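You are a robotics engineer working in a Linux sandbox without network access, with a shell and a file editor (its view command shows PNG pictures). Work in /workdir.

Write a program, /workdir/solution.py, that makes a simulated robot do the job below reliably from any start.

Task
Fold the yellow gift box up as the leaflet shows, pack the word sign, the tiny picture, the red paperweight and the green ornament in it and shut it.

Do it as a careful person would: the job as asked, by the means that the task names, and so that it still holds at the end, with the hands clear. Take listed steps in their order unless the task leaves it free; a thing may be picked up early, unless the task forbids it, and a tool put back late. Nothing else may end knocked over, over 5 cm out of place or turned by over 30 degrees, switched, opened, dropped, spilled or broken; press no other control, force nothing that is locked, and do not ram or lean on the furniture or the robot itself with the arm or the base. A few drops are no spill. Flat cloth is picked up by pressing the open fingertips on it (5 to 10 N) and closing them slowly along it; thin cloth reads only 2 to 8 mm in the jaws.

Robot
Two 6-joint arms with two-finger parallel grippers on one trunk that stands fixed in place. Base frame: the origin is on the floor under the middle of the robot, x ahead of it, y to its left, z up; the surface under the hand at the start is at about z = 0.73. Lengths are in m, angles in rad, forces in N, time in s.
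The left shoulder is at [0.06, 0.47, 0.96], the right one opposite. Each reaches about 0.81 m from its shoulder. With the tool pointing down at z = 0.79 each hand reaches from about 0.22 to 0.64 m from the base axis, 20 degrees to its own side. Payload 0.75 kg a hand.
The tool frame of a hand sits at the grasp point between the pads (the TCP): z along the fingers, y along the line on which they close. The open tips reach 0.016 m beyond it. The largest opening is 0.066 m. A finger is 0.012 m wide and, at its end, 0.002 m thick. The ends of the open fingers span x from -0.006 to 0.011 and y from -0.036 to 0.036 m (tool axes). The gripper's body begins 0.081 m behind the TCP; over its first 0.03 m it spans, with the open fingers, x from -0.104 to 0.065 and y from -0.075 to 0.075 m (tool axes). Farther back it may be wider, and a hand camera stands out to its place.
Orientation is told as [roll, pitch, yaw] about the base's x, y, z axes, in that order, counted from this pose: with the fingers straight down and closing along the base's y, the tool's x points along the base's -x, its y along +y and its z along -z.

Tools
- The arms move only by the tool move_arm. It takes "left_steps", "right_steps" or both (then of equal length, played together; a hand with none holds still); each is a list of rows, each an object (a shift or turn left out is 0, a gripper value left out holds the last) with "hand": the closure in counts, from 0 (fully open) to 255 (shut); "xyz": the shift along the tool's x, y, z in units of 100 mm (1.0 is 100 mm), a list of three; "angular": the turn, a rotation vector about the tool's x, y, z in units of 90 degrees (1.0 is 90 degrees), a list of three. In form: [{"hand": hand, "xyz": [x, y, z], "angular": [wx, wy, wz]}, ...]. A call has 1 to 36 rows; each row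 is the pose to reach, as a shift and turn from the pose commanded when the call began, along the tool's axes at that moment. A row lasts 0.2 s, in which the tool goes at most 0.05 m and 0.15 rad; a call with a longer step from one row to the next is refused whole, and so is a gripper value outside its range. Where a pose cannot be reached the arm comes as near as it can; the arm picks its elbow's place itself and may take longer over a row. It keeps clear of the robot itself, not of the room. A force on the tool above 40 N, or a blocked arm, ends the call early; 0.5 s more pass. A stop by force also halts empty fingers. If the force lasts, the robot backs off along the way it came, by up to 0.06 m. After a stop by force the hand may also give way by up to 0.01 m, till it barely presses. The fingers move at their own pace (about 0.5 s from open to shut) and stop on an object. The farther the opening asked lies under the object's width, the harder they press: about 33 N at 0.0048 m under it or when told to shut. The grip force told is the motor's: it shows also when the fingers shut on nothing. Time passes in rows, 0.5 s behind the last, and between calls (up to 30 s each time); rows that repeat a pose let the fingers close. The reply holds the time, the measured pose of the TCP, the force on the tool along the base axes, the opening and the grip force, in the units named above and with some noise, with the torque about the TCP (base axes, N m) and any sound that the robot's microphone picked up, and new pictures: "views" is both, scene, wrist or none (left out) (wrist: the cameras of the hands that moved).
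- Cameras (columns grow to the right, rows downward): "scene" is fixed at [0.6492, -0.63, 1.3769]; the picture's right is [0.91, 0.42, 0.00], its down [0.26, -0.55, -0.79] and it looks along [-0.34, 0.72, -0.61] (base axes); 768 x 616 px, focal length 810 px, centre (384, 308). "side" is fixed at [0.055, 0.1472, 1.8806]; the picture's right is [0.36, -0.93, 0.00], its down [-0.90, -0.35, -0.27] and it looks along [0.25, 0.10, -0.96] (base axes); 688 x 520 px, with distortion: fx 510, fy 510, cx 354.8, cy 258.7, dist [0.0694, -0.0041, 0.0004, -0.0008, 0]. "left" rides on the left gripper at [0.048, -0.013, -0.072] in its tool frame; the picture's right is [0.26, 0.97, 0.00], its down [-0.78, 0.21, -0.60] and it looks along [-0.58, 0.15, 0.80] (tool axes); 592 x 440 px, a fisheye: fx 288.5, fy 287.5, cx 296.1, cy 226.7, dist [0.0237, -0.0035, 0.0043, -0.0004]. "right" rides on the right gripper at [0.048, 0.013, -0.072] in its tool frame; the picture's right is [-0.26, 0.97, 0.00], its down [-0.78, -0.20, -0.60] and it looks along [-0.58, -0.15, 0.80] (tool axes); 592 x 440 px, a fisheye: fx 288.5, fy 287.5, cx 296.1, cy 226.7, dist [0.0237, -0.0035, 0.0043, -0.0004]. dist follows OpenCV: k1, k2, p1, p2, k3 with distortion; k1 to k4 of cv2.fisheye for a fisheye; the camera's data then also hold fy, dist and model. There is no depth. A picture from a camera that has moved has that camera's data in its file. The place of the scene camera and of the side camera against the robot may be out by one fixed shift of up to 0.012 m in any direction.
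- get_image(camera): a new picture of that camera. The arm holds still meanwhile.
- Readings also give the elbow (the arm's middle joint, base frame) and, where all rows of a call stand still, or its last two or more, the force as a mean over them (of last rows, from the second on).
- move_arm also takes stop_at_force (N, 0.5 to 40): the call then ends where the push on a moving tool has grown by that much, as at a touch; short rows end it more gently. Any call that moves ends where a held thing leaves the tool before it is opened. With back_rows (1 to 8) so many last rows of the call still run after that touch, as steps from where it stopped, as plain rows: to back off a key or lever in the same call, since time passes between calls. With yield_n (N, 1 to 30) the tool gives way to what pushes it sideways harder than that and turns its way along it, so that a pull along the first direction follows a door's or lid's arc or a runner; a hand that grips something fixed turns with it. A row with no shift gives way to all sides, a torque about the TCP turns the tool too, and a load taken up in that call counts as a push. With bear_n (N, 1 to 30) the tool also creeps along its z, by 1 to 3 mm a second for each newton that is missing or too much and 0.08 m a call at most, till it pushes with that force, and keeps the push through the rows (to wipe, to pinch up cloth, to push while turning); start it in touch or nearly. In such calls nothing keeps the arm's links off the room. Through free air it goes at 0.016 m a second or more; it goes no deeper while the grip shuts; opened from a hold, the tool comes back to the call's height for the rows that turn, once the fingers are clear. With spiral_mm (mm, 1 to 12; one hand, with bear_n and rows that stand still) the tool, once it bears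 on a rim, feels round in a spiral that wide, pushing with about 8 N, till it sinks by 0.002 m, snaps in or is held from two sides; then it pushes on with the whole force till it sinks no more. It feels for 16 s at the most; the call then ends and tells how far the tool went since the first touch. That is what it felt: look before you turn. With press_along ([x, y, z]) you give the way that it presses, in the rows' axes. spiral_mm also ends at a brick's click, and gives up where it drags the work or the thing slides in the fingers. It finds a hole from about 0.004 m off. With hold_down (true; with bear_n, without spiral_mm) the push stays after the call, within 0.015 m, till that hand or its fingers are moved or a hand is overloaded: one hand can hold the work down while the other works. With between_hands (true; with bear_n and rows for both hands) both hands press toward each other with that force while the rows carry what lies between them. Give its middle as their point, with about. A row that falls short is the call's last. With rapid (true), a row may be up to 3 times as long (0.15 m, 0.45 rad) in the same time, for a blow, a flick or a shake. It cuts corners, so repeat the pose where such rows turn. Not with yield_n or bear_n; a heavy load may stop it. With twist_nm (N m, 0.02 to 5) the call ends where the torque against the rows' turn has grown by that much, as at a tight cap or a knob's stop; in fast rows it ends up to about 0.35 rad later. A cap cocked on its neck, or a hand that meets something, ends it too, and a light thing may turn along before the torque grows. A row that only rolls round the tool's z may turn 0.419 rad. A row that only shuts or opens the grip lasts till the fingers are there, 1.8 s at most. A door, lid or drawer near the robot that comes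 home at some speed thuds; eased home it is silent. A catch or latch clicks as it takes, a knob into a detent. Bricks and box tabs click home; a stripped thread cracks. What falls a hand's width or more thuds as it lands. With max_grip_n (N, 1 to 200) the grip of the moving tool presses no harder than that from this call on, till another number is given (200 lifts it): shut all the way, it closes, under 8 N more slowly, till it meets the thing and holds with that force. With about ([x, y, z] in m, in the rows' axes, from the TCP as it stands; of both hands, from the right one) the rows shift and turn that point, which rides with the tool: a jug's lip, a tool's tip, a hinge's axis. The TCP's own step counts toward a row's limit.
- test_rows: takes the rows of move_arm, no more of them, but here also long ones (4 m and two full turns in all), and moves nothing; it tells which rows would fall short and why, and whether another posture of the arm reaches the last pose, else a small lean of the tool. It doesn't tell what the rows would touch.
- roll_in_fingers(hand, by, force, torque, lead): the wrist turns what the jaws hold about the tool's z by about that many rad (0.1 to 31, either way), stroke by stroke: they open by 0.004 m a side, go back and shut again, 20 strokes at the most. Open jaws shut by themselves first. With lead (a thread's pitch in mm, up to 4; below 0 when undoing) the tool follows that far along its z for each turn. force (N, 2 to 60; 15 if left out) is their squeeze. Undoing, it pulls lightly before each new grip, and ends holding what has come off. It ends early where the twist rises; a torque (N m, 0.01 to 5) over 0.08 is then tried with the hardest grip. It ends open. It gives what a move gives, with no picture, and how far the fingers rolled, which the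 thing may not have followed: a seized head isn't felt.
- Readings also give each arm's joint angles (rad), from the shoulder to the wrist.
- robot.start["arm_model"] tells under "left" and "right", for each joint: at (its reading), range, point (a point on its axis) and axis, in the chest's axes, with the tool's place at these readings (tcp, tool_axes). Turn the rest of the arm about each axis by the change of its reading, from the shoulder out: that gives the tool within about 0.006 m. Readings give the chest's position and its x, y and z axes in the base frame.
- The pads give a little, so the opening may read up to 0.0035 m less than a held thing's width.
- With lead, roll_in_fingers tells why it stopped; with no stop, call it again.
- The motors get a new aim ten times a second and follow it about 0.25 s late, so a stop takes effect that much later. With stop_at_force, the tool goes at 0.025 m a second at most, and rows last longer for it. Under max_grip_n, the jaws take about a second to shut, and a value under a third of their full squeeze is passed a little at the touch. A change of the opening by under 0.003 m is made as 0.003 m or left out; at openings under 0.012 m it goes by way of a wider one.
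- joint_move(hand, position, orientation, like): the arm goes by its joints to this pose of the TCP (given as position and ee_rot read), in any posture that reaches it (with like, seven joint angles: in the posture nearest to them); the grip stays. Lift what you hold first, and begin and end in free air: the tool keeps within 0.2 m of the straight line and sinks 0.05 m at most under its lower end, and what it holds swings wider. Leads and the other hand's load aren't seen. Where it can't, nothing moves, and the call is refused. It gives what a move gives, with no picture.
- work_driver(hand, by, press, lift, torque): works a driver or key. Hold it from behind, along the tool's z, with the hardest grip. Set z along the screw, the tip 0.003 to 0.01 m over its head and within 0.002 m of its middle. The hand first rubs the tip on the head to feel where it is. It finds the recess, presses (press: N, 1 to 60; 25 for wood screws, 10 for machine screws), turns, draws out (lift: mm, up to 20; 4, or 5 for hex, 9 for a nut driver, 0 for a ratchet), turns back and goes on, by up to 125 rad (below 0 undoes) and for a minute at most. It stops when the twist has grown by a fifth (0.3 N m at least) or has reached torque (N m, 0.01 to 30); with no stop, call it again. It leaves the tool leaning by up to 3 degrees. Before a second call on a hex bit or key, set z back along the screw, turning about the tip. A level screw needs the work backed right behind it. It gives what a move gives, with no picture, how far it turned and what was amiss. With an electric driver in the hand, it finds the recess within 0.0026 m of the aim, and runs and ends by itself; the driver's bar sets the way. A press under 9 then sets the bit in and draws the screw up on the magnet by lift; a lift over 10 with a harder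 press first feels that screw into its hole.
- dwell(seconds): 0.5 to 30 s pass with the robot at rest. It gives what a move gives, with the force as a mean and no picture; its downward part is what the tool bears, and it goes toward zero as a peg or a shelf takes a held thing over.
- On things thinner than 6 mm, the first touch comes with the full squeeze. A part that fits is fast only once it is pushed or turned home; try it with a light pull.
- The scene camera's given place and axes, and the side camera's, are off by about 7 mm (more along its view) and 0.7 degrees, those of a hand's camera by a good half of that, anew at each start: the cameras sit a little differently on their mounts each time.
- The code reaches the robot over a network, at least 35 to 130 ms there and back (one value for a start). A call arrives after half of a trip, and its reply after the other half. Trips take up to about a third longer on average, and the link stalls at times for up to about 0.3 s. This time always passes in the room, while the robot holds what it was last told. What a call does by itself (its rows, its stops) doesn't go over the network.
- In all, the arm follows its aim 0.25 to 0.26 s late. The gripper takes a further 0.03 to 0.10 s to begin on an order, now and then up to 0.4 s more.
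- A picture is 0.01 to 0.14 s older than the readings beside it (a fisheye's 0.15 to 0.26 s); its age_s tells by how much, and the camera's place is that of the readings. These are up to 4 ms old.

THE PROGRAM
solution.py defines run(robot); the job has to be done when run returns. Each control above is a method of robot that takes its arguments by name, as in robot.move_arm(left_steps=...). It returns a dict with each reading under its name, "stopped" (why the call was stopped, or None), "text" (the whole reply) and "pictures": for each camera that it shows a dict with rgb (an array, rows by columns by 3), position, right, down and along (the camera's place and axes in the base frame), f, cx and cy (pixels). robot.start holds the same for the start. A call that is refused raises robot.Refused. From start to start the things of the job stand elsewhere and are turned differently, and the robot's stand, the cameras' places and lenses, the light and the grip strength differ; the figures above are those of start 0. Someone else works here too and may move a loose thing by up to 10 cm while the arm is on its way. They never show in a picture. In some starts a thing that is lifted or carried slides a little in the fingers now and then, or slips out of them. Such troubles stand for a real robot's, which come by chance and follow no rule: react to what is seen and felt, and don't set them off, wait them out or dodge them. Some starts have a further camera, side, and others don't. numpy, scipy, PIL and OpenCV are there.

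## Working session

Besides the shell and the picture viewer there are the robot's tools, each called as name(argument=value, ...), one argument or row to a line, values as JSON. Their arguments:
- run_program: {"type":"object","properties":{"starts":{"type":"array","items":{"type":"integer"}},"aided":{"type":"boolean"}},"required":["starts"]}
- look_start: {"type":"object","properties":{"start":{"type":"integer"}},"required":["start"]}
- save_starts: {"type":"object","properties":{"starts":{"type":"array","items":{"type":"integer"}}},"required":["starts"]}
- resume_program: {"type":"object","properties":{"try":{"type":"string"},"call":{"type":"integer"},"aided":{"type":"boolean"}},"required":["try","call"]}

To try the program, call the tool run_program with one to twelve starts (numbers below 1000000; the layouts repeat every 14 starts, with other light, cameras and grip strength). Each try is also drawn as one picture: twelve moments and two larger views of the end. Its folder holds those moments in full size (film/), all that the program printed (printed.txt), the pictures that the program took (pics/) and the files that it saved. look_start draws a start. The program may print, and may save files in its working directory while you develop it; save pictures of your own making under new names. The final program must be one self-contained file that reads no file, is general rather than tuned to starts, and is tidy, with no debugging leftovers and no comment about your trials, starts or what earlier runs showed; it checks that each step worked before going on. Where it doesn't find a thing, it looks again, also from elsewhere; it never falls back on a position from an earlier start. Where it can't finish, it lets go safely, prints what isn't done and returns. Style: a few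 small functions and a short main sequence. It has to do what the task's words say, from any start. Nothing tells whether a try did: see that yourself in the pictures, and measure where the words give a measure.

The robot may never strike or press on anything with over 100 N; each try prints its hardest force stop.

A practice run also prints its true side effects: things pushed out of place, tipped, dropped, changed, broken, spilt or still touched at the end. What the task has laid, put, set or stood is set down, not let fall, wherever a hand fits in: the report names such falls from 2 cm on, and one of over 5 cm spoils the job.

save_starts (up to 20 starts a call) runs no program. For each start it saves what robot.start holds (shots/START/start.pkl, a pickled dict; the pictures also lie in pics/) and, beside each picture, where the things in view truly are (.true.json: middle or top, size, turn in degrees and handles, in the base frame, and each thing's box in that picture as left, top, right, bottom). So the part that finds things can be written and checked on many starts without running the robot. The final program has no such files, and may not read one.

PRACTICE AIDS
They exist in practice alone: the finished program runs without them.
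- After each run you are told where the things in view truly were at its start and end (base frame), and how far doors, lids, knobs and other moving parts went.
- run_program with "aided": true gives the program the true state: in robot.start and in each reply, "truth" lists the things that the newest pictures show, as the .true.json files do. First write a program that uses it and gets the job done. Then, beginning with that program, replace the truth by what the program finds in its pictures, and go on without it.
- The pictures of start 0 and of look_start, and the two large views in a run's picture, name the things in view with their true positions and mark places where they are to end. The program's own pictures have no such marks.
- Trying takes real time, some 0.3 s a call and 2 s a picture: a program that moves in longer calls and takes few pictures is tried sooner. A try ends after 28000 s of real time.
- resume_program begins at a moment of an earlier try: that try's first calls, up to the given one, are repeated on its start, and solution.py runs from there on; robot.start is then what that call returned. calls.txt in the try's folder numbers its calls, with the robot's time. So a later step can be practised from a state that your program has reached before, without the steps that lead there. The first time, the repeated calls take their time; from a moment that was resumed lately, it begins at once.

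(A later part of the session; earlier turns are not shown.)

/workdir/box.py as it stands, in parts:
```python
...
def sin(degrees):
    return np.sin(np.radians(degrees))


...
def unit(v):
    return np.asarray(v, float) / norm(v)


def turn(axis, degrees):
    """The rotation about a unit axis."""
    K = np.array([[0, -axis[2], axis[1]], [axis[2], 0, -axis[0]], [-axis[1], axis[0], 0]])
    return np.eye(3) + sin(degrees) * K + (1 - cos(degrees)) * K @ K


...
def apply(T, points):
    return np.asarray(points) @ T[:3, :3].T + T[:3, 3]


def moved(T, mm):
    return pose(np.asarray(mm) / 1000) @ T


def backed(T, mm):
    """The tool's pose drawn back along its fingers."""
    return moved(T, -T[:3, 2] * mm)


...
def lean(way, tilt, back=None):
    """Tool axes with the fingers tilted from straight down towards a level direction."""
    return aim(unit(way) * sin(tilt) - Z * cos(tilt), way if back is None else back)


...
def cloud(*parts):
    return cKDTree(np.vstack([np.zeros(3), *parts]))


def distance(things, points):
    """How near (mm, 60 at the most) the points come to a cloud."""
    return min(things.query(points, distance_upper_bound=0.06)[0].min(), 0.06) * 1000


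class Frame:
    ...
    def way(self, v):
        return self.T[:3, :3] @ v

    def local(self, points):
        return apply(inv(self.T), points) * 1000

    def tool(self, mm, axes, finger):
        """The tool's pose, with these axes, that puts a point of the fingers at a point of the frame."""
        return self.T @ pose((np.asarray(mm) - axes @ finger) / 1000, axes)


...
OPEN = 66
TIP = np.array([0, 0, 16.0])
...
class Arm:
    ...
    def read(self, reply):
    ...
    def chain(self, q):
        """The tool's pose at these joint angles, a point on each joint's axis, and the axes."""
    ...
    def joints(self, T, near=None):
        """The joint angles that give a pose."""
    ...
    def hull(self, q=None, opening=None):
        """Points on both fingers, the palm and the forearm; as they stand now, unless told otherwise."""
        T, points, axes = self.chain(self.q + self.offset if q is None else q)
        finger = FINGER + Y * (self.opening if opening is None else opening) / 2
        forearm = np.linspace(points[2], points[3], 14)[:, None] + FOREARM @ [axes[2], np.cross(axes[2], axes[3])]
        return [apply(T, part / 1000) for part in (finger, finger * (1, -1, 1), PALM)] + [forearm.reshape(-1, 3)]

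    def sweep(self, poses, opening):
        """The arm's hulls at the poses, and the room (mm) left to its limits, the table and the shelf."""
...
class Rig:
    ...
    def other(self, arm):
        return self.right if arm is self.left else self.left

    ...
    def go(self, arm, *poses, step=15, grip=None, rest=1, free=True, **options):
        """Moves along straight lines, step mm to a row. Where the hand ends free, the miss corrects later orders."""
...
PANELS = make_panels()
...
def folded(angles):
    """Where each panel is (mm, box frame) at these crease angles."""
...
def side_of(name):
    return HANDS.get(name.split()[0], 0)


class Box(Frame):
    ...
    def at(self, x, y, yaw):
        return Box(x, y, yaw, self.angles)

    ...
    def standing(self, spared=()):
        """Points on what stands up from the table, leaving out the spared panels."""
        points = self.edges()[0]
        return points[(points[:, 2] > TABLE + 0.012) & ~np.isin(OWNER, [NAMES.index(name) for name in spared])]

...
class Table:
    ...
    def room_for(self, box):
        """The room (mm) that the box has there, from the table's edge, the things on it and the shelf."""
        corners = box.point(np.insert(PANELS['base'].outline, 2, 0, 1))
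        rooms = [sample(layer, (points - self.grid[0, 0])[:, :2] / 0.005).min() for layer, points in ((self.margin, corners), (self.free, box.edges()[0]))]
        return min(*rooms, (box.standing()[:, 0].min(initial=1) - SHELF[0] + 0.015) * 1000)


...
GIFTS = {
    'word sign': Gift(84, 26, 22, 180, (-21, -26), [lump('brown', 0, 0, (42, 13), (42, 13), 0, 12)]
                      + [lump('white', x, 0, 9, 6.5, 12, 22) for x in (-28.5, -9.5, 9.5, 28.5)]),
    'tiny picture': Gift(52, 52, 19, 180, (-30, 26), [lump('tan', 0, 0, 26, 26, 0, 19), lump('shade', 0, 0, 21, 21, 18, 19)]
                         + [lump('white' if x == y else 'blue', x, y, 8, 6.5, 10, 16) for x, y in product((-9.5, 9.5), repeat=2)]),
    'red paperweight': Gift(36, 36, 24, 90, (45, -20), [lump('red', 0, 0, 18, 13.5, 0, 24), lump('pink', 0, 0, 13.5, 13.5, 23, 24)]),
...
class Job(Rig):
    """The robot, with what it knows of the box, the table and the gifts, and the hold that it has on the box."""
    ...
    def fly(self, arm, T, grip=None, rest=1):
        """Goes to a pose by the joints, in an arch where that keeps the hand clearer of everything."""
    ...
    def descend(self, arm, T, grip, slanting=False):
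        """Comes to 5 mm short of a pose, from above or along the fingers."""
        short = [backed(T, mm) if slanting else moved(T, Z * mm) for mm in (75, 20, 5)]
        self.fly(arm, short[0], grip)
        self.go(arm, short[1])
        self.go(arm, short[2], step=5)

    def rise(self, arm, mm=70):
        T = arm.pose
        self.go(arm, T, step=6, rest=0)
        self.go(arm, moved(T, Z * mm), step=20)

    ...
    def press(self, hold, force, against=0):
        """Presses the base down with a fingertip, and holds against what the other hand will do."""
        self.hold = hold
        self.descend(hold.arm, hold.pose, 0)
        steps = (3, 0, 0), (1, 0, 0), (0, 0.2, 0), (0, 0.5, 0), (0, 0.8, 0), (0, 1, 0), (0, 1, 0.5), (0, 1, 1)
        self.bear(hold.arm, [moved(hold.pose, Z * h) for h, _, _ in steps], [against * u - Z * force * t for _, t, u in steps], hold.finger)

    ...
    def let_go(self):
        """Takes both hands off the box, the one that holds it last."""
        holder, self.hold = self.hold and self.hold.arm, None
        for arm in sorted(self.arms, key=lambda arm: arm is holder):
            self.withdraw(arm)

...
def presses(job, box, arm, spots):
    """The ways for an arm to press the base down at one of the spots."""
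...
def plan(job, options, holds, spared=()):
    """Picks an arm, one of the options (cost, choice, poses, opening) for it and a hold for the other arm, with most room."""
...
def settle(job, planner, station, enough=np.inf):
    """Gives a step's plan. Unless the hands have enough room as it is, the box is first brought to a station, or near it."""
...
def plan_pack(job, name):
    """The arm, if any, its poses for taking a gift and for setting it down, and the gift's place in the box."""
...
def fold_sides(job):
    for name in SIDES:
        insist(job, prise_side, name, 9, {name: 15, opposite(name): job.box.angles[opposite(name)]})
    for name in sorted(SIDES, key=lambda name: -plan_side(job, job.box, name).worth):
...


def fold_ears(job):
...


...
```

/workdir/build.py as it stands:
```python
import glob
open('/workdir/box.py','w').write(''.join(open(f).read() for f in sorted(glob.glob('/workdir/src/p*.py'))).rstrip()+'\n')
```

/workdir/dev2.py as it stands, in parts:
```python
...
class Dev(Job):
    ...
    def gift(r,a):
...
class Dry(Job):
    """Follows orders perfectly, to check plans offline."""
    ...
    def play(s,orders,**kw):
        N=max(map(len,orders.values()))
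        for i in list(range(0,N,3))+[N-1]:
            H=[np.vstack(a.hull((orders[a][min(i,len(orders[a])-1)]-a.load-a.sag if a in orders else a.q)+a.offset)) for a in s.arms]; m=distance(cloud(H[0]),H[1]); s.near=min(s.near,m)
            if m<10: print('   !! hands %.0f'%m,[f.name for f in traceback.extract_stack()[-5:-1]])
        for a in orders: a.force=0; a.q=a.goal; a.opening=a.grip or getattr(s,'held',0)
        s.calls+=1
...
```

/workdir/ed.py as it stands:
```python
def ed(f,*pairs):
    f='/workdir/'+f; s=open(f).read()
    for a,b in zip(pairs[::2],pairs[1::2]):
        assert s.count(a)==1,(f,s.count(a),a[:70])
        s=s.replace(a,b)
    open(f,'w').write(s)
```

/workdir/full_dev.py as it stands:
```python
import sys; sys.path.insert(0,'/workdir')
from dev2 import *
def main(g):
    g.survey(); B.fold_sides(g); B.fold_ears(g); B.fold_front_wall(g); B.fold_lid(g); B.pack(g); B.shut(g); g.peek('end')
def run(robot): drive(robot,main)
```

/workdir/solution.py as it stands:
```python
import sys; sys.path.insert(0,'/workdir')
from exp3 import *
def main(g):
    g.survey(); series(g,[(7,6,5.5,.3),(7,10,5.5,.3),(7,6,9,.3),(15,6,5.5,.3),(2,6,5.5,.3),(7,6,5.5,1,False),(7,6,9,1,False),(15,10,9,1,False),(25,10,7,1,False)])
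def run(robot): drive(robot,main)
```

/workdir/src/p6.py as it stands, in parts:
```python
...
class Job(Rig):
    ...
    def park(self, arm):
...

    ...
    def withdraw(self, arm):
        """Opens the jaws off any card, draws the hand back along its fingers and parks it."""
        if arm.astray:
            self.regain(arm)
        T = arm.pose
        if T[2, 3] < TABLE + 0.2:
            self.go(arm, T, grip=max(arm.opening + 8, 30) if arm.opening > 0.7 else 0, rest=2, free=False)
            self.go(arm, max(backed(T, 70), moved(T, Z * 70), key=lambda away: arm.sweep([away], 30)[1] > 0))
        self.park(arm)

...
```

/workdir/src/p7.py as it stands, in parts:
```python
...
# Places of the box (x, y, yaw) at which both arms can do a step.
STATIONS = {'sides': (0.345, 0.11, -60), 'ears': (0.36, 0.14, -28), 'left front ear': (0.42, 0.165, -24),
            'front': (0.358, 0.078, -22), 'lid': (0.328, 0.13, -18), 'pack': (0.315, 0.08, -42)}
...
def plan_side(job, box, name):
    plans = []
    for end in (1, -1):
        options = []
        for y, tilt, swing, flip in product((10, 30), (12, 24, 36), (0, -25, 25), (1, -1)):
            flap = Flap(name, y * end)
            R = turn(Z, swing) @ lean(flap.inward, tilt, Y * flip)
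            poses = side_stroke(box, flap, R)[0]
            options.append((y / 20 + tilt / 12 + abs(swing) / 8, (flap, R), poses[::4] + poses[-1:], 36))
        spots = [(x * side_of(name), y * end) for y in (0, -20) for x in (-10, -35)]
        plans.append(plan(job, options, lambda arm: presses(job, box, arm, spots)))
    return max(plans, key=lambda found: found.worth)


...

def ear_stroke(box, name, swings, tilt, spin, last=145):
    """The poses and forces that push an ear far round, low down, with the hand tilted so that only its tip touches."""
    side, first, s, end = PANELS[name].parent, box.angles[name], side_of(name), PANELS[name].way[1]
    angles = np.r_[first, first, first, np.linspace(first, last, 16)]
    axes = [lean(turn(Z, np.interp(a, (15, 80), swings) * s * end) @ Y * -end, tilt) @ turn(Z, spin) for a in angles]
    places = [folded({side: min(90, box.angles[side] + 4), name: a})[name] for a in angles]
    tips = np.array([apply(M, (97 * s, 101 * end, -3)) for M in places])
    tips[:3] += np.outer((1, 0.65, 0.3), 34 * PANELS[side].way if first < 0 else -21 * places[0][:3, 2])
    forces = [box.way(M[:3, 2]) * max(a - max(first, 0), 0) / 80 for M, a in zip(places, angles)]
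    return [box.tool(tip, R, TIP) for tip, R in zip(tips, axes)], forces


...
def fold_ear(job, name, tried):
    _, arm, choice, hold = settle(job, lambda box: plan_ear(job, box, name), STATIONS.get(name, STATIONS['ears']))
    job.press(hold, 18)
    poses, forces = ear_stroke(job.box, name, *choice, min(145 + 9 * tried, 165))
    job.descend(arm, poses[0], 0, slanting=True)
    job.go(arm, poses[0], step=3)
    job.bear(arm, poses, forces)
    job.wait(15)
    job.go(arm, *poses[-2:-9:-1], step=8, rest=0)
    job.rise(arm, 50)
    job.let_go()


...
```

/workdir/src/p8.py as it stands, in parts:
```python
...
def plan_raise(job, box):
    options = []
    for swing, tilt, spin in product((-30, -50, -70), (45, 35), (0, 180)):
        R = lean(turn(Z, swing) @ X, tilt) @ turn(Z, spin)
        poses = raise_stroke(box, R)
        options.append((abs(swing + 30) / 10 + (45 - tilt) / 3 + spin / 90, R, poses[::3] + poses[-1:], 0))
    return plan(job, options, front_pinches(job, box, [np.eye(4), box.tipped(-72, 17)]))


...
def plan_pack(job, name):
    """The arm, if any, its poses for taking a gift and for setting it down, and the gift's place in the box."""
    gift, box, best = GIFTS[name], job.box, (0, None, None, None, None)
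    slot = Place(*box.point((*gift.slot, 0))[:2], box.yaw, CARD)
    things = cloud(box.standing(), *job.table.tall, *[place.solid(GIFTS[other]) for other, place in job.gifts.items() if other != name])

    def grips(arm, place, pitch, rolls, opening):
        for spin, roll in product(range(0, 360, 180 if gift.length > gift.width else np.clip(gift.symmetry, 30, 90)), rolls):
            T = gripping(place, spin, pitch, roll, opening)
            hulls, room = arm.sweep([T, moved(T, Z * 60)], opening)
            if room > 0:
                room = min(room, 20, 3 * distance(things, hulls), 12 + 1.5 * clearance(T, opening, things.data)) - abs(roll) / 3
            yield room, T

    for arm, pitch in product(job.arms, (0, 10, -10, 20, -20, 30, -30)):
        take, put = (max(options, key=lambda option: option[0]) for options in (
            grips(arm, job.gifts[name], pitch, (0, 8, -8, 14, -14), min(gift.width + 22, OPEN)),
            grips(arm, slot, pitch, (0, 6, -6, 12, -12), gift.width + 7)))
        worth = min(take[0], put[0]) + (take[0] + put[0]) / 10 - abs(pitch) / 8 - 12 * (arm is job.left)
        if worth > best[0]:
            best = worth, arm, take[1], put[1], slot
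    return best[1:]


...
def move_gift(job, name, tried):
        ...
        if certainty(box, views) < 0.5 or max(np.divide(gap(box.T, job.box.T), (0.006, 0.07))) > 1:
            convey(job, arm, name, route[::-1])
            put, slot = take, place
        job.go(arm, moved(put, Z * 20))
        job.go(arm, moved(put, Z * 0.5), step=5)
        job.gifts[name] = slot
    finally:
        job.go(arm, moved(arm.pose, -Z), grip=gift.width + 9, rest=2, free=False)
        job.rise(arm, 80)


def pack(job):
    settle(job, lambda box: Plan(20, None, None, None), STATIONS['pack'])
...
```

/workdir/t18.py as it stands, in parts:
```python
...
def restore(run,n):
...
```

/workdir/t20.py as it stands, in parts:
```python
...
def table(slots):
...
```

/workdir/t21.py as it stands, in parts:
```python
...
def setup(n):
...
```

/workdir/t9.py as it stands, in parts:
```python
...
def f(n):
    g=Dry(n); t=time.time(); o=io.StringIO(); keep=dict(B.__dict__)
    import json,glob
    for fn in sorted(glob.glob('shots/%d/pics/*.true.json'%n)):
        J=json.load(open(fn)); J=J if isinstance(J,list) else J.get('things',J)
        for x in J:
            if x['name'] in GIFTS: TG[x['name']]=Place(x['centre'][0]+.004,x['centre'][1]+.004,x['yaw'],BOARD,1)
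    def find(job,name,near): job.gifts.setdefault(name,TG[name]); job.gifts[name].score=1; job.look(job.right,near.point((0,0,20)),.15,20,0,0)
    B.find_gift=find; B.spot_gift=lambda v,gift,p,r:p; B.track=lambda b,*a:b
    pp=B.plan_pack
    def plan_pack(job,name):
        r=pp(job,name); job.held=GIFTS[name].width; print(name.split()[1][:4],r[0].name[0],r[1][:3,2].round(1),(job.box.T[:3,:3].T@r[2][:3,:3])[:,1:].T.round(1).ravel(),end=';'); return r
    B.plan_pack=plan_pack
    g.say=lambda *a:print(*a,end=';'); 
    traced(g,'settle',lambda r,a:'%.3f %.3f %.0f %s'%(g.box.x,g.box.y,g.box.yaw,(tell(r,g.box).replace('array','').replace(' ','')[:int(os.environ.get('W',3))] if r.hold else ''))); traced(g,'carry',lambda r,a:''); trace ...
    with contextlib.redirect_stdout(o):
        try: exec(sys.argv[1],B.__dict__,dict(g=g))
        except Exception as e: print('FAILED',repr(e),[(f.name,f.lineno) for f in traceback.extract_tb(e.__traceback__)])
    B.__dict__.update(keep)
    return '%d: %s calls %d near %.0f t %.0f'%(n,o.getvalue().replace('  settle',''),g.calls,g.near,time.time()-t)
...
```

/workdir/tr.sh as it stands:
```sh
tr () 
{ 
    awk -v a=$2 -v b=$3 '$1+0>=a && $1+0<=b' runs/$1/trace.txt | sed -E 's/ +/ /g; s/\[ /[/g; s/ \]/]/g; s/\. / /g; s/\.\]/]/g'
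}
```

```bash
cd /workdir && python3 - <<'E'
from ed import ed
s=open('src/p7.py').read()
a=s.index('def ear_stroke'); b=s.index('    job.descend(arm, poses[0], 0, slanting=True)\n    job.go(arm, poses[0], step=3)')
s=s[:a]+'''def ear_stroke(box, name, R, last=145):
    """The poses and forces that push an ear far round, low down."""
    side, first = PANELS[name].parent, box.angles[name]
    angles = np.r_[first, first, first, np.linspace(first, last, 16)]
    places = [folded({side: min(90, box.angles[side] + 4), name: a})[name] for a in angles]
    tips = np.array([apply(M, (97 * side_of(name), 101 * PANELS[name].way[1], -3)) for M in places])
    tips[:3] += np.outer((1, 0.65, 0.3), 34 * PANELS[side].way if first < 0 else -21 * places[0][:3, 2])
    return [box.tool(tip, R, TIP) for tip in tips], [box.way(M[:3, 2]) * max(a - max(first, 0), 0) / 80 for M, a in zip(places, angles)]


def plan_ear(job, box, name):
    s, end, options = side_of(name), PANELS[name].way[1], []
    for swing, tilt, spin in product((0, -20, 20, 30), (40, 47), (0, 180, 90)):
        R = lean(turn(Z, swing * s * end) @ Y * -end, tilt) @ turn(Z, spin)
        poses = ear_stroke(box, name, R)[0]
        options.append(((tilt - 40) / 5 + swing ** 2 / 100 + 10 * (spin == 90), R, poses[::6] + poses[-1:], 0))
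    spots = [(x * s, y * end) for x, y in ((0, -20), (-35, -20), (0, -45), (-35, -45), (0, 10))]
    return plan(job, options, lambda arm: presses(job, box, arm, spots))


def fold_ear(job, name, tried):
    _, arm, R, hold = settle(job, lambda box: plan_ear(job, box, name), STATIONS.get(name, STATIONS['ears']))
    job.press(hold, 18)
    poses, forces = ear_stroke(job.box, name, R, min(145 + 9 * tried, 165))
'''+s[b:]
open('src/p7.py','w').write(s)
E
python3 build.py; (time W=30 python3 t9.py "fold_sides(g);fold_ears(g);fold_front_wall(g);fold_lid(g)" "[0,2,3,7]") 2>&1 | sed -E 's/^([0-9]+):.*(righty|lefty)[^;]*;/\1:/' | cut -c1-900
```

```text
0:  carry ; 0.360 0.140 -28 17right[0.30.6-0.8]x-1hold[-0.; 0.360 0.140 -28 25left[0.2-0.6-0.8]x-1hold[0.-; 0.360 0.140 -28 27left[0.-0.6-0.8]x-1hold[0.-2;  carry ; 0.450 0.165 -31 10right[-0.20.6-0.8]x-1hold[0.;  carry ; 0.358 0.078 -22 21right0,[-0.40.6-0.7]x-1,-1ho;  carry ; 0.328 0.130 -18 13left[0.2-0.5-0.8]x-1hold[30.; 0.328 0.130 -18 15left20,-1,0hold[30.-67.][0.3; 0.328 0.130 -18 15left25,-1,0hold[30.-67.][0.3; 0.328 0.130 -18 15left0,-1,30hold[30.-67.][0.3; 0.328 0.130 -18 16left[-0.60.-0.8]x-0hold[30.-; 0.328 0.130 -18 15left[0.50.3-0.8]x-1hold[30.-; calls 539 near 18 t 65
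2:  carry ; 0.360 0.140 -28 8right[0.0.6-0.8]x+1hold[-0.20; 0.360 0.140 -28 25left[0.2-0.6-0.8]x-1hold[0.-; 0.360 0.140 -28 27left[0.-0.6-0.8]x-1hold[0.-2;  carry ; 0.435 0.180 -17 9right[-0.30.7-0.7]x-1hold[0.2;  carry ; 0.358 0.078 -22 21right0,[-0.40.6-0.7]x-1,-1ho;  carry ; 0.328 0.130 -18 13left[0.2-0.5-0.8]x-1hold[30.; 0.328 0.130 -18 15left20,-1,0hold[30.-67.][0.3; 0.328 0.130 -18 15left25,-1,0hold[30.-67.][0.3; 0.328 0.130 -18 15left0,-1,30hold[30.-67.][0.3; 0.328 0.130 -18 16left[-0.60.-0.8]x-0hold[30.-; 0.328 0.130 -18 15left[0.50.3-0.8]x-1hold[30.-; calls 539 near 14 t 75
3:  carry ; 0.360 0.140 -28 23right[0.30.7-0.7]x-1hold[0.2; 0.360 0.140 -28 25left[0.2-0.6-0.8]x-1hold[0.-; 0.360 0.140 -28 27left[0.-0.6-0.8]x-1hold[0.-2;  carry ; 0.435 0.150 -24 12right[-0.40.6-0.7]x-1hold[0.;  carry ; 0.358 0.078 -22 21right0,[-0.40.6-0.7]x-1,-1ho;  carry ; 0.328 0.130 -18 13left[0.2-0.5-0.8]x-1hold[30.; 0.328 0.130 -18 15left20,-1,0hold[30.-67.][0.3; 0.328 0.130 -18 15left25,-1,0hold[30.-67.][0.3; 0.328 0.130 -18 15left0,-1,30hold[30.-67.][0.3; 0.328 0.130 -18 16left[-0.60.-0.8]x-0hold[30.-; 0.328 0.130 -18 15left[0.50.3-0.8]x-1hold[30.-; calls 539 near 15 t 52
7:  carry ; 0.360 0.155 -28 14right[0.20.6-0.8]x-1hold[-0.;  carry ; 0.360 0.140 -28 25left[0.2-0.6-0.8]x-1hold[0.-; 0.360 0.140 -28 27left[0.-0.6-0.8]x-1hold[0.-2;  carry ; 0.435 0.165 -31 3right[-0.40.6-0.7]x-1hold[0.2;  carry ; 0.358 0.093 -22 11right-15,[-0.40.6-0.7]x-1,-1;  carry ; 0.328 0.130 -18 13left[0.2-0.5-0.8]x-1hold[30.; 0.328 0.130 -18 15left20,-1,0hold[30.-67.][0.3; 0.328 0.130 -18 15left25,-1,0hold[30.-67.][0.3; 0.328 0.130 -18 15left0,-1,30hold[30.-67.][0.3; 0.328 0.130 -18 16left[-0.60.-0.8]x-0hold[30.-; 0.328 0.130 -18 15left[0.50.3-0.8]x-1hold[30.-; calls 551 near 21 t 79

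real	2m34.351s
user	4m30.127s
sys	0m0.458s
```

```bash
cd /workdir && python3 lg.py 090 3 fold_front | cut -c1-200 | head -9; grep settle runs/090_start3/log.txt | tail -14 | cut -c1-100;  sed -i "s/'left front ear': (0.42, 0.165, -24)/'left front ear': (0.435, 0.175, -24)/" src/p7.py; python3 build.py; cat > t25.py <<'E'
from t18 import *
name='left front ear'
for run,n in (('090_start7',361),('090_start0',293),('090_start3',355)):
  g,e=restore(run,n); print(run)
  for yaw in (-31,-24,-17):
   for y in (0.165,0.18,0.195,0.21):
    print(yaw,y,*['%3.0f/%3.0f'%(plan_ear(g,b,name).worth,g.table.room_for(b)) for b in [g.box.at(x,y,yaw) for x in (0.42,0.435,0.45,0.465)]])
E
python3 t25.py
```

```text
--- start 3
fold_front front@397 carry@397 [ c87] w20r stand_front@417 held(FW91) [FW 51/52 WT 14/18 IW 8/1 c83] latch_front@434 >> call 458 heard: click, click [FW 89/89 WT 78/79 IW 103/100 RFE 98/90 c84]
raise_lid back@475 carry@475 [ c84] w14l [BW 47/47 LID 11/11 c76]
turn_flap LW@519 w16l [BW 46/47 LID 12/11 c77] [BW 43/45 LID 11/10 LW 85/84 c82]
turn_flap RW@549 w19l [BW 45/45 LID 9/9 c75] [BW 47/46 LID 8/10 RW 83/84 c79]
turn_flap tuck@579 carry@579 [ c77] w14l [BW 43/44 LID 12/10 c77] [BW 20/22 LID 11/9 TK 57/60 c81]
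mash_wing LW@624 w18l [BW 21/23 LID 12/9 c79] [BW 6/5 LID 2/4 LW 97/97 c86]
mash_wing RW@652 w17l [BW 6/6 LID 3/4 c83] [BW 5/5 LID 4/4 RW 105/103 c84] carry@680 [ c81] wnon find_gift word sign 0.53 f9 err(2 7) in box (239 38 182) call 701 find_gift tiny picture 0.56 f9 err(3 
move_gift word sign@721 find_gift word sign 0.47 f3 err(2 6) in box (-19 -26 178) call 742 find_gift tiny picture 0.54 f9 err(3 9) in box (340 27 168) call 744
  settle 27 right [ 0.   0.5 -0.9]x-0 hold [ 0. 20.] [ 0.2 -0.3 -0.9]
  settle 27 right [ 0.   0.5 -0.9]x-0 hold [-0. 20.] [ 0.2 -0.3 -0.9]
  settle 25 left [ 0.2 -0.6 -0.8]x-1 hold [  0. -20.] [-0.   0.6 -0.8]
  settle 27 left [ 0.  -0.5 -0.9]x+0 hold [ -0. -20.] [-0.   0.6 -0.8]
  settle 12 right [-0.3  0.7 -0.6]x-1 hold [ 0. 20.] [ 0.2 -0.1 -1. ]
  settle 20 right 0,[-0.4  0.6 -0.7]x-1,-1 hold [-87.  20.] [ 0.  -0.6 -0.8]
  settle 14 left [ 0.2 -0.5 -0.8]x-1 hold [  0. -67.] [-0.  0. -1.]
  settle 16 left 25,-1,0 hold [  0. -67.] [ 0.  0. -1.]
  settle 19 left 20,-1,-15 hold [  0. -67.] [ 0.  0. -1.]
  settle 14 left 0,-1,30 hold [ 30. -67.] [ 0.3  0.  -0.9]
  settle 18 left [-0.6  0.  -0.8]x-0 hold [  0. -67.] [ 0.  0. -1.]
  settle 17 left [ 0.5  0.3 -0.8]x-1 hold [ -0. -67.] [ 0.  0. -1.]
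  settle none
  settle 24 left [ 0.4 -0.4 -0.8]x-1 hold [ 52. -67.] [-0.6  0.  -0.8]
090_start7
-31 0.165   0/ 27   3/ 15  11/  5  11/-11
-31 0.18   0/ 36   0/ 26   7/ 13   4/ -2
-31 0.195   0/ 42   0/ 34   0/ 22   0/ 12
-31 0.21   0/ 27   0/ 26   0/ 28   0/ 22
-24 0.165   0/ 11   7/ -3  16/-15  18/-28
-24 0.18   0/ 21   6/  9   7/ -8  10/-18
-24 0.195   0/ 18   3/ 18   0/  8   7/ -8
-24 0.21   0/  8   0/ 18   0/ 18   0/  8
-17 0.165   6/ -6  18/-19  14/-31  24/-36
-17 0.18   4/  6  10/-10  14/-20  14/-22
-17 0.195   3/ 13   0/  6   8/ -9   9/ -9
-17 0.21   0/ -6   0/ -9   5/ -0   0/  9
090_start0
-31 0.165   0/ 39   4/ 27  11/ 15  12/  5
-31 0.18   0/ 48   0/ 36   6/ 26   6/ 13
-31 0.195   0/ 41   0/ 46   0/ 34   0/ 22
-31 0.21   0/ 29   0/ 37   0/ 36   0/ 33
-24 0.165   0/ 22   8/ 11  15/ -3  20/-15
-24 0.18   0/ 32   7/ 21   6/  9   9/ -8
-24 0.195   0/ 25   0/ 26   3/ 18   6/  8
-24 0.21   0/ 10   0/ 12   0/ 21   0/ 18
-17 0.165   8/  9  18/ -6  16/-19  23/-31
-17 0.18   6/ 18   9/  6  16/-10  13/-20
-17 0.195   5/ 26   0/ 16   8/  6   9/ -9
-17 0.21   0/ 13   0/  9   5/  5   0/  7
090_start3
-31 0.165   0/ 33   3/ 35  10/ 29  11/ 19
-31 0.18   0/ 18   0/ 20   7/ 29   4/ 29
-31 0.195   0/  2   0/  8   0/ 18   0/ 21
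-31 0.21   0/-16   0/ -7   0/  7   0/  7
-24 0.165   0/ 30   6/ 25  15/ 14  18/  3
-24 0.18   0/ 16   6/ 10   6/ 10  10/ 12
-24 0.195   0/  1   0/ -7   0/-10   7/ -4
-24 0.21   0/-14   0/-20   0/-24   0/-14
-17 0.165   6/ 23  18/ 12  13/ -1  23/-13
-17 0.18   4/ 20  10/ 16  13/ 12  13/  2
-17 0.195   0/  6   0/ -1   8/ -7  10/-11
-17 0.21   0/-12   0/-16   5/-20   0/-25
```

```bash
cd /workdir && sed -i "s/'left front ear': (0.435, 0.175, -24)/'left front ear': (0.44, 0.168, -26)/" src/p7.py; python3 build.py; python3 - <<'E'
from ed import ed
ed('t9.py',"B.track=lambda b,*a:b","B.track=lambda b,*a:b; B.certainty=lambda *a:1")
ed('dev2.py',"for a in orders: a.force=0;","for a in orders: a.force=0; a.squeeze=4;")
E
(time W=3 python3 t9.py "fold_sides(g);fold_ears(g);fold_front_wall(g);fold_lid(g);pack(g);shut(g)" "[7,4,9,10]") 2>&1 | sed -E 's/0\.3[0-9]+ 0\.[01][0-9]+ -[0-9]+ //g; s/\[[^]]*\]//g' | cut -c1-700
```

```text
7:  0.356 0.200 -56 25l; 0.356 0.200 -56 24r;  plan_swivel 9 left piv  to push ; 26l; 24r;  carry ; 14r;  carry ; 25l; 27l;  carry ; 0.455 0.168 -33 10r;  carry ; 11r;  carry ; 13l; 15l; 15l; 15l; 16l; 15l;  carry ; ;sign r  ;   look: the left hand has no free way
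pict r  ;   look: the left hand has no free way
pape r  ;   look: the left hand has no free way
orna r  ;   look: the left hand has no free way
 24l;   !! hands 8 
   !! hands 8 
 calls 733 near 8 t 84
4:   plan_swivel 26 left piv  to push ; 28l; 28r; 26r; 25l;  carry ; 25r; 25l; 27l;left back ear: the left hand has no free way
  carry ; 0.440 0.168 -26 9ri;  carry ; 21r;  carry ; 13l; 15l; 15l; 15l; 16l; 15l;  carry ; ;FAILED AttributeError("'NoneType' object has no attribute 'name'") 
 calls 551 near 21 t 42
9:   plan_swivel 19 left piv  to push ; 29l; 26r; 26r; 25l;  carry ; 23r; 25l; 27l;  carry ; 0.440 0.168 -26 9ri;  carry ; 21r;  carry ; 13l; 15l; 15l; 15l; 16l; 15l;  carry ; ;FAILED AttributeError("'NoneType' object has no attribute 'name'") 
 calls 562 near 21 t 46
10:  28l;  plan_swivel 24 right piv  to push ; 26r; 25l; 22r;  carry ; 25r; 25l; 27l;  carry ; 0.440 0.168 -26 9ri;  carry ; 21r;  carry ; 13l; 15l; 15l; 15l; 16l; 15l;  carry ; ;FAILED AttributeError("'NoneType' object has no attribute 'name'") 
 calls 562 near 21 t 45

real	2m10.044s
user	3m36.486s
sys	0m0.312s
```

```bash
cd /workdir && python3 - <<'E'
from ed import ed
ed('src/p8.py','''    for arm, pitch in product(job.arms, (0, 10, -10, 20, -20, 30, -30)):
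        take, put = (max(options, key=lambda option: option[0]) for options in (
            grips(arm, job.gifts[name], pitch, (0, 8, -8, 14, -14), min(gift.width + 22, OPEN)),
''','''    rolls = [roll for roll in (0, 8, -8, 14, -14, 19, -19) if gift.width * sin(abs(roll)) < gift.parts[0][1][:, 2].max() - 3]
    for arm, pitch in product(job.arms, (0, 10, -10, 20, -20, 30, -30)):
        take, put = (max(options, key=lambda option: option[0]) for options in (
            grips(arm, job.gifts[name], pitch, rolls, min(gift.width + 22, OPEN)),
''','''        job.rise(arm, 80)

''','''        job.rise(arm, 80)
    job.let_go()

''')
ed('t9.py',"job.held=GIFTS[name].width; print(","job.held=GIFTS[name].width; r[0] or print(name,'NONE',end=';'); r[0] and print(")
E
python3 build.py; cat > t28.py <<'E'
from dev2 import *
g=Dry(4); fly=B.Job.fly
def f(s,arm,T,*a,**k):
    try: fly(s,arm,T,*a,**k)
    except Trouble:
        start,end=arm.q+arm.offset,arm.joints(T); print(arm.name,start,end,s.box.local(T[:3,3]))
        for h in (0,40,80,130):
            route=[moved(arm.chain(start+(end-start)*t)[0],Z*h*min(1,4*t,4-4*t)) for t in np.linspace(0,1,20)[1:]]
            H,room=arm.sweep(route,arm.opening)
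            print(h,room,H is not None and [[round(distance(cloud(*c),x)) for x in H] for c in ([s.box.standing()],s.around,s.other(arm).hull())])
        raise
B.Job.fly=f; B.fold_sides(g); B.fold_ears(g)
E
python3 t28.py
```

```text
left [ 0.616 -0.176  2.037  0.     1.281  0.616] [ 0.057  0.324  2.292  0.758  1.015 -2.575] [-144.673  148.693   82.71 ]
0 69.76357205925696 [[60, 60, 60, 60, 60, 60, 60, 60, 60, 60, 60, 60, 60, 60, 60, 60, 58, 55, 53], [60, 60, 60, 60, 60, 60, 60, 60, 60, 60, 52, 43, 35, 28, 21, 15, 10, 6, 5], [60, 60, 60, 60, 60, 60, 60, 60, 60, 60, 60, 60, 60, 60, 60, 60, 60, 60, 60]]
40 69.76357205925696 [[60, 60, 60, 60, 60, 60, 60, 60, 60, 60, 60, 60, 60, 60, 60, 60, 60, 60, 53], [60, 60, 60, 60, 60, 60, 60, 60, 60, 60, 60, 54, 41, 29, 21, 15, 11, 6, 5], [60, 60, 60, 60, 60, 60, 60, 60, 60, 60, 60, 60, 60, 60, 60, 60, 60, 60, 60]]
80 69.76357205925696 [[60, 60, 60, 60, 60, 60, 60, 60, 60, 60, 60, 60, 60, 60, 60, 60, 60, 60, 53], [60, 60, 60, 60, 60, 60, 60, 60, 60, 60, 60, 60, 60, 50, 32, 15, 11, 8, 5], [60, 60, 60, 60, 60, 60, 60, 60, 60, 60, 60, 60, 60, 60, 60, 60, 60, 60, 60]]
130 69.76357205925696 [[60, 60, 60, 60, 60, 60, 60, 60, 60, 60, 60, 60, 60, 60, 60, 60, 60, 60, 53], [60, 60, 60, 60, 60, 60, 60, 60, 60, 60, 60, 60, 60, 60, 55, 29, 11, 7, 5], [60, 60, 60, 60, 60, 60, 60, 60, 60, 60, 60, 60, 60, 60, 60, 60, 60, 60, 60]]
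left back ear: the left hand has no free way
```

```bash
cd /workdir && python3 - <<'E'
from ed import ed
ed('src/p7.py','''R, poses[::6] + poses[-1:], 0))''','''R, [backed(poses[0], 75)] + poses[::6] + poses[-1:], 0))''',
'''(flap, R), poses[::4] + poses[-1:], 36))''','''(flap, R), [backed(poses[0], 75)] + poses[::4] + poses[-1:], 36))''')
ed('src/p8.py','''R, poses[::3] + poses[-1:], 0))''','''R, [backed(poses[0], 75)] + poses[::3] + poses[-1:], 0))''')
E
python3 build.py; (time W=3 python3 t9.py "fold_sides(g);fold_ears(g);fold_front_wall(g);fold_lid(g);pack(g);shut(g)" "[0,2,3,4,5,6,7,8,9,10,11,13]") 2>&1 | sed -E 's/0\.3[0-9]+ 0\.[01][0-9]+ -[0-9]+ //g; s/\[[^]]*\]//g; s/ +/ /g; s/ ?carry ;/c/g; s/piv to push//g' | tr '\n' ' ' | sed -E 's/ ([0-9]+): /\n\1: /g; s/!! hands/!/g; s/ +/ /g' | cut -c1-400
```

```text
0: plan_swivel 28 left ; 29l; 27r; 26r; 22l;c 17r; 25l; 27l;c 0.440 0.168 -26 7ri;c 21r;c 12l; 15l; 15l; 15l; 16l; 15l;c ;sign r ;word sign: the right hand does not reach FAILED Trouble('the right hand does not reach') calls 582 near 21 t 83
2: plan_swivel 29 left ; 28l; 25r; 26r; 22l;c 8ri; 25l; 27l;c 0.440 0.168 -26 7ri;c 21r;c 12l; 15l; 15l; 15l; 16l; 15l;c ;word sign NONE;sign r ;pict r ;pape r ;orna r ; 24l; ! 8 ! 8 calls 754 near 8 t 116
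3: plan_swivel 29 left ; 28l; 26r; 26r; 22l;c 23r; 25l; 27l;c 0.440 0.153 -26 10r;c 21r;c 12l; 15l; 15l; 15l; 16l; 15l;c ;sign r ;word sign: the right hand does not reach FAILED Trouble('the right hand does not reach') calls 582 near 16 t 69
4: plan_swivel 26 left ; 28l; 28r; 26r; 25l;c 25r; 25l; 25l;c 0.440 0.153 -26 10r;c 21r;c 12l; 15l; 15l; 15l; 16l; 15l;c ;word sign NONE;sign r ;pict r ;pape r ;orna r ; 23l; ! 8 ! 8 calls 754 near 8 t 90
5: 0.327 -0.025 -89 29l; 0.327 -0.025 -89 25r; 0.327 -0.025 -89 26l;c 25r;c 25r; 25l; 27l;c 0.440 0.153 -26 10r;c 21r;c 12l; 15l; 15l; 15l; 16l; 15l;c ;sign r ;word sign: the right hand does not reach FAILED Trouble('the right hand does not reach') calls 558 near 16 t 73
6: plan_swivel 28 left ; 28l; 26r; 26r; 22l;c 23r; 25l; 27l;c 0.440 0.153 -26 10r;c 21r;c 12l; 15l; 15l; 15l; 16l; 15l;c ;sign r ;word sign: the right hand does not reach FAILED Trouble('the right hand does not reach') calls 582 near 16 t 71
7: 0.356 0.200 -56 25l; 0.356 0.200 -56 24r; plan_swivel 9 left ; 26l; 24r;c 14r;c 25l; 27l;c 0.440 0.153 -33 5ri;c 11r;c 12l; 15l; 15l; 15l; 16l; 15l;c ;sign r ;word sign: the right hand does not reach FAILED Trouble('the right hand does not reach') calls 594 near 14 t 98
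8: 28l; 29r; 26r;c 25l;c 23r; 25l; 27l;c 0.440 0.153 -26 10r;c 21r;c 12l; 15l; 15l; 15l; 16l; 15l;c ;sign r ;word sign: the right hand does not reach FAILED Trouble('the right hand does not reach') calls 558 near 16 t 61
9: plan_swivel 19 left ; 29l; 26r; 26r; 25l;c 23r; 25l; 27l;c 0.440 0.153 -26 10r;c 21r;c 12l; 15l; 15l; 15l; 16l; 15l;c ;word sign NONE;sign r ;pict r ;pape r ;orna r ; 24l; ! 8 ! 8 calls 754 near 8 t 77
10: 28l; plan_swivel 24 right ; 26r; 25l; 22r;c 25r; 25l; 27l;c 0.440 0.153 -26 10r;c 21r;c 12l; 15l; 15l; 15l; 16l; 15l;c ;word sign NONE;sign r ;pict r ;pape r ;orna r ; 24l; ! 8 ! 8 calls 754 near 8 t 83
11: 29l; plan_swivel 12 right ; 29r; 26r; 25l;c 23r; 25l; 27l;c 0.440 0.153 -26 10r;c 21r;c 12l; 15l; 15l; 15l; 16l; 15l;c ;sign r ;word sign: the right hand does not reach FAILED Trouble('the right hand does not reach') calls 582 near 16 t 56
13: 0.364 0.205 -74 27l; 0.364 0.205 -74 26r; 0.364 0.205 -74 17r;c 25l;c 23r; 25l; 27l;c 0.440 0.153 -26 10r;c 21r;c 12l; 15l; 15l; 15l; 16l; 15l;c ;sign r ;word sign: the right hand does not reach FAILED Trouble('the right hand does not reach') calls 558 near 16 t 66 real	8m2.116s user	15m36.544s sys	0m1.003s 
```

```bash
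cd /workdir && cat > t28.py <<'E'
from t21 import *
for n in (0,4,9,10,2,3):
    job=setup(n); r=plan_pack(job,'word sign'); print(n,r[0] and (r[0].name,r[1][2,:3].round(2)))
    if r[0]:
        arm,take,put,slot=r
        for nm,T in (('take',take),('low',moved(take,-Z*7)),('high',moved(take,Z*41)),('higher',moved(take,Z*53)),('put',put),('puth',moved(put,Z*47))):
            print('  ',nm,'%.3f'%norm(T[:3,3]-.2*T[:3,2]-arm.shoulder),end='')
        print()
E
python3 t28.py; grep -n "def gripping" -A 6 box.py; grep -n "rolls" box.py
```

```text
0 ('right', array([ 0.  ,  0.33, -0.95]))
   take 0.565   low 0.565   high 0.566   higher 0.567   put 0.588   puth 0.590
4 None
9 None
10 None
2 None
3 ('right', array([ 0.  ,  0.24, -0.97]))
   take 0.567   low 0.567   high 0.568   higher 0.569   put 0.588   puth 0.590
1500:def gripping(place, spin, pitch, roll, opening):
1501-    """The tool's pose for a gift that stands at a place."""
1502-    height = place.floor + 8 + max(0, opening / 2 * abs(sin(roll)) - 2)
1503-    aside = turn(Z, spin) @ Y * -10 * sin(roll)
1504-    return place.tool(aside + Z * height, turn(Z, spin) @ turn(X, roll) @ turn(Y, pitch) @ DOWN, TIP - Z * 5)
1505-
1506-
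1186:# The leading fingertip's way while it rolls the inner wall over and down: y, z, opening, tilt, push, press.
1520:    def grips(arm, place, pitch, rolls, opening):
1521:        for spin, roll in product(range(0, 360, 180 if gift.length > gift.width else np.clip(gift.symmetry, 30, 90)), rolls):
1528:    rolls = [roll for roll in (0, 8, -8, 14, -14, 19, -19) if gift.width * sin(abs(roll)) < gift.parts[0][1][:, 2].max() - 3]
1531:            grips(arm, job.gifts[name], pitch, rolls, min(gift.width + 22, OPEN)),
```

```bash
cd /workdir && grep -c draw_nearer runs/090*/log.txt | tr '\n' ' '; python3 lg.py 090 4,9,10 move_gift | cut -c1-260 | head -24; python3 - <<'E'
from ed import ed
ed('t9.py',"    with contextlib.redirect_stdout(o):","    B.PACKED=lambda:setattr(g,'box',Box(*STATIONS['pack'],{'front':89,'top':80,'inner':99,'left side':88,'right side':88,'left front ear':90,'right front ear':90,'left back ear':97,'right back ear':97,'back':6,'lid':4,'tuck':62,'left wing':98,'right wing':98}))\n    with contextlib.redirect_stdout(o):")
E
W=3 python3 t9.py "PACKED();pack(g)" "[0]"
```

```text
runs/090_start0/log.txt:0 runs/090_start1/log.txt:0 runs/090_start10/log.txt:1 runs/090_start11/log.txt:0 runs/090_start13/log.txt:0 runs/090_start2/log.txt:0 runs/090_start3/log.txt:0 runs/090_start4/log.txt:1 runs/090_start6/log.txt:0 runs/090_start7/log.txt:0 runs/090_start8/log.txt:0 runs/090_start9/log.txt:0 --- start 4
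move_gift word sign@674
draw_nearer word sign@674 find_gift word sign 0.44 f9 err(-5 -6) in box (281 56 145) call 684
move_gift word sign@684 find_gift word sign 0.42 f3 err(-3 -1) in box (-18 -19 179) call 705 find_gift tiny picture 0.49 f9 err(-4 -6) in box (376 44 147) call 707
move_gift tiny picture@707 find_gift tiny picture 0.53 f3 err(-3 -0) in box (-27 30 178) call 728 find_gift red paperweight 0.44 f9 err(-5 -5) in box (237 8 77) call 730
move_gift red paperweight@730 find_gift red paperweight 0.35 f3 err(-4 -4) in box (49 -19 88) call 761 find_gift green ornament 0.55 f9 err(-7 -6) in box (321 -36 44) call 763
move_gift green ornament@763 find_gift green ornament 0.53 f9 err(-7 -5) in box (327 24 53) call 773
move_gift green ornament@773 >> call 779 stopped in row 3 (right hand): the held thing left the tool; the commanded pose is now the measure find_gift green ornament 0.56 f9 err(-7 -6) in box (327 21 36) call 785
move_gift green ornament@785 >> call 791 stopped in row 3 (right hand): the held thing left the tool; the commanded pose is now the measure find_gift green ornament 0.57 f9 err(-7 -6) in box (330 18 36) call 797
move_gift green ornament@797 find_gift green ornament 0.38 f3 err(-3 -2) in box (38 31 50) call 818 find_gift word sign 0.43 f3 err(-2 -1) in box (-17 -19 179) call 820 find_gift tiny picture 0.53 f3 err(-3 -1) in box (-26 30 178) call 822 find_gift red paperw
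shut_lid lid@846 swing_lid@846 w23l [BW 5/6 LID 6/4 c83] tuck_in@881 !! hands within 9 mm at call 881 held(FW89 IW101 BW88 LID95 TK84) held(FW89 IW101 BW87 LID96 TK84) [BW 87/87 LID 96/96 TK 89/84 c72] end FW89 WT78 IW101 BW87 LID96 TK84 LS90 LFE90 LBE89 LW94 
end@926
--- start 9
move_gift word sign@741 >> call 757 stopped in row 9 (right hand): the force on the tool passed its limit at 40 N (the readings are fr !!a hand was stopped by force [('move_gift', 1584), ('go', 332), (' FAILED Trouble('a hand was stopped by force') [('drive', 
--- start 10
move_gift word sign@843
draw_nearer word sign@843 find_gift word sign 0.49 f9 err(2 -0) in box (295 62 153) call 853
move_gift word sign@853 find_gift word sign 0.50 f3 err(3 1) in box (-20 -19 180) call 874 find_gift tiny picture 0.54 f9 err(3 -0) in box (398 62 153) call 876
move_gift tiny picture@876 find_gift tiny picture 0.63 f3 err(4 2) in box (-27 30 180) call 897 find_gift red paperweight 0.65 f9 err(3 -1) in box (266 8 86) call 899
move_gift red paperweight@899 find_gift red paperweight 0.40 f3 err(2 1) in box (46 -17 91) call 920 find_gift green ornament 0.60 f9 err(2 -1) in box (355 -25 53) call 922
move_gift green ornament@922 find_gift green ornament 0.45 f3 err(4 2) in box (37 32 42) call 943 find_gift word sign 0.48 f3 err(4 2) in box (-20 -19 179) call 945 find_gift tiny picture 0.65 f3 err(4 2) in box (-27 30 181) call 947 find_gift red paperweight 
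shut_lid lid@960 swing_lid@960 w24l [IW 99/107 BW 7/6 LID 4/4 c84] tuck_in@992 !! hands within 9 mm at call 992 held(BW53 LID41 TK57 RW103) held(BW46 LID36 TK55 RW103) FAILED Trouble('the box is not to be made out') [('drive', 98), ('main', 4), ('shut', 1771),
0:  0.315 0.080 -42 ;sign r [ 0.2  0.3 -0.9] [ 0.  1.  0.  0.  0. -1.];word sign: the right hand does not reach
FAILED Trouble('the right hand does not reach') [('f', 22), ('<module>', 1), ('pack', 1627), ('attempt', 1757), ('let_go', 977), ('withdraw', 970), ('go', 332), ('orders', 247), ('joints', 206)]
 calls 25 near 60 t 1
```

```bash
cd /workdir && python3 - <<'E'
from ed import ed
ed('src/p8.py','''        job.rise(arm, 80)
    job.let_go()
''','''        job.rise(arm, 80)
    job.park(arm)
''')
ed('src/p6.py','''            self.go(arm, max(backed(T, 70), moved(T, Z * 70), key=lambda away: arm.sweep([away], 30)[1] > 0))
''','''            ways = backed(T, 70), moved(T, Z * 70), moved(T, Z * 60 + unit(arm.shoulder - T[:3, 3]) * 25), T
            self.go(arm, max(ways, key=lambda away: arm.sweep([away], 30)[1] > 0))
''')
E
python3 build.py; (W=3 python3 t9.py "PACKED();pack(g);shut(g)" "[0,2,3,4,5,6,7,8,9,10,11,13]") 2>&1 | sed -E 's/0\.3[0-9]+ 0\.[01][0-9]+ -[0-9]+ //g; s/\[[^]]*\]//g; s/ +/ /g; s/ ?carry ;/c/g; s/piv to push//g' | tr '\n' ' ' | sed -E 's/ ([0-9]+): /\n\1: /g; s/!! hands/!/g; s/ +/ /g' | cut -c1-400; . ./tr.sh; echo; tr 090_start9 744 758
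```

```text
0: ;sign r ;pict r ;pape r ;orna r ; 24l; ! 8 ! 8 calls 176 near 8 t 27
2: ;word sign NONE;sign r ;pict r ;pape r ;orna r ; 24l; ! 8 ! 8 calls 189 near 8 t 28
3: ;sign r ;pict r ;pape r ;orna r ; 24l; ! 8 ! 8 calls 176 near 8 t 27
4: ;word sign NONE;sign r ;pict r ;pape r ;orna r ; 22l; ! 8 ! 8 calls 189 near 8 t 26
5: ;sign r ;pict r ;pape r ;orna r ; 24l; ! 8 ! 8 calls 176 near 8 t 29
6: ;sign r ;pict r ;pape r ;orna r ; 24l; ! 8 ! 8 calls 176 near 8 t 19
7: ;sign r ;pict r ;pape r ;orna r ; 24l; ! 8 ! 8 calls 176 near 8 t 27
8: ;sign r ;pict r ;pape r ;orna r ; 24l; ! 8 ! 8 calls 176 near 8 t 27
9: ;word sign NONE;sign r ;pict r ;pape r ;orna r ; 24l; ! 8 ! 8 calls 189 near 8 t 30
10: ;word sign NONE;sign r ;pict r ;pape r ;orna r ; 24l; ! 8 ! 8 calls 189 near 8 t 27
11: ;sign r ;pict r ;pape r ;orna r ; 24l; ! 8 ! 8 calls 176 near 8 t 28
13: ;sign r ;pict r ;pape r ;orna r ; 24l; ! 8 ! 8 calls 176 near 8 t 20 

744 r r10 [256.1 49.8 15.7] [256.9 95.1 31.2] F [-0 -1 3] o 47.9 g 0.1 miss [0.8 -0.3 0.3]
745 r r3 [253.6 50.4 10.2] [254.3 95.7 25.8] F [0 -4 4] o 47.9 g 0.0 miss [-1.6 0.2 -0.1]
746 r r6 [254.2 63.4 15.6] [254.3 84.6 23] F [-1 -4 3] o 22.4 g 32.8 miss [-1.4 1.1 1.1]
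747 r r5 [254 65.1 57.5] [254.2 81 63] F [-0 6 -6] o 16.8 g 33.2 miss [-1.5 0.2 -0.9]
748 r r7 [215.9 59.3 56.3] [222.5 73.4 61.5] F [-0 27 -4] o 16.5 g 32.5 miss [0.4 -0.8 -1.3]
749 r r6 [177.4 53.1 56.8] [189.4 63.8 60.6] F [-1 24 -4] o 16.5 g 32.7 miss [1 -1.1 -0.6]
750 r r6 [138.6 44.9 56.7] [154 50.5 58.5] F [0 1 -5] o 16.5 g 32.6 miss [-0.1 -2.3 -0.9]
751 r r6 [104.1 37.8 56.8] [120.6 37.2 56.5] F [-2 25 -4] o 16.5 g 33.1 miss [1.4 -1 -1.1]
752 r r6 [71 27.5 57.4] [86.1 20.9 55.7] F [-4 20 -4] o 16.5 g 33.0 miss [2.2 -0.9 -0.5]
753 r r6 [44 16.7 56.6] [55.4 4.9 54.3] F [-3 23 -5] o 16.5 g 33.2 miss [7.1 0.9 -0.8]
754 r r6 [8.3 -0.2 56.4] [14.4 -15.5 54.8] F [-3 11 -4] o 16.5 g 32.1 miss [1.5 -0.6 -0.1]
755 r r6 [-18.8 -17.6 55] [-18.9 -34.4 55] F [-5 14 -4] o 16.8 g 32.9 miss [2.8 0 -0]
756 r r5 [-22.1 -10.9 51.6] [-22.2 -27.7 51.1] F [7 -19 25] o 16.8 g 32.8 miss [-0.1 6.2 25.2]
757 r r10 [-24.4 -4 52.6] [-24.7 -20.5 51.6] F [2 -7 1] o 16.5 g 33.1 miss [-2.4 12.8 44.9]
758 r r5 [-24.9 7.1 53.2] [-25.5 -27.5 50.8] F [-2 7 2] o 34.7 g 0.1 miss [-0.6 1.8 0.9]
```

```bash
cd /workdir && cp full_dev.py solution.py && cp box.py box_092.py
```

```text
(no output)
```

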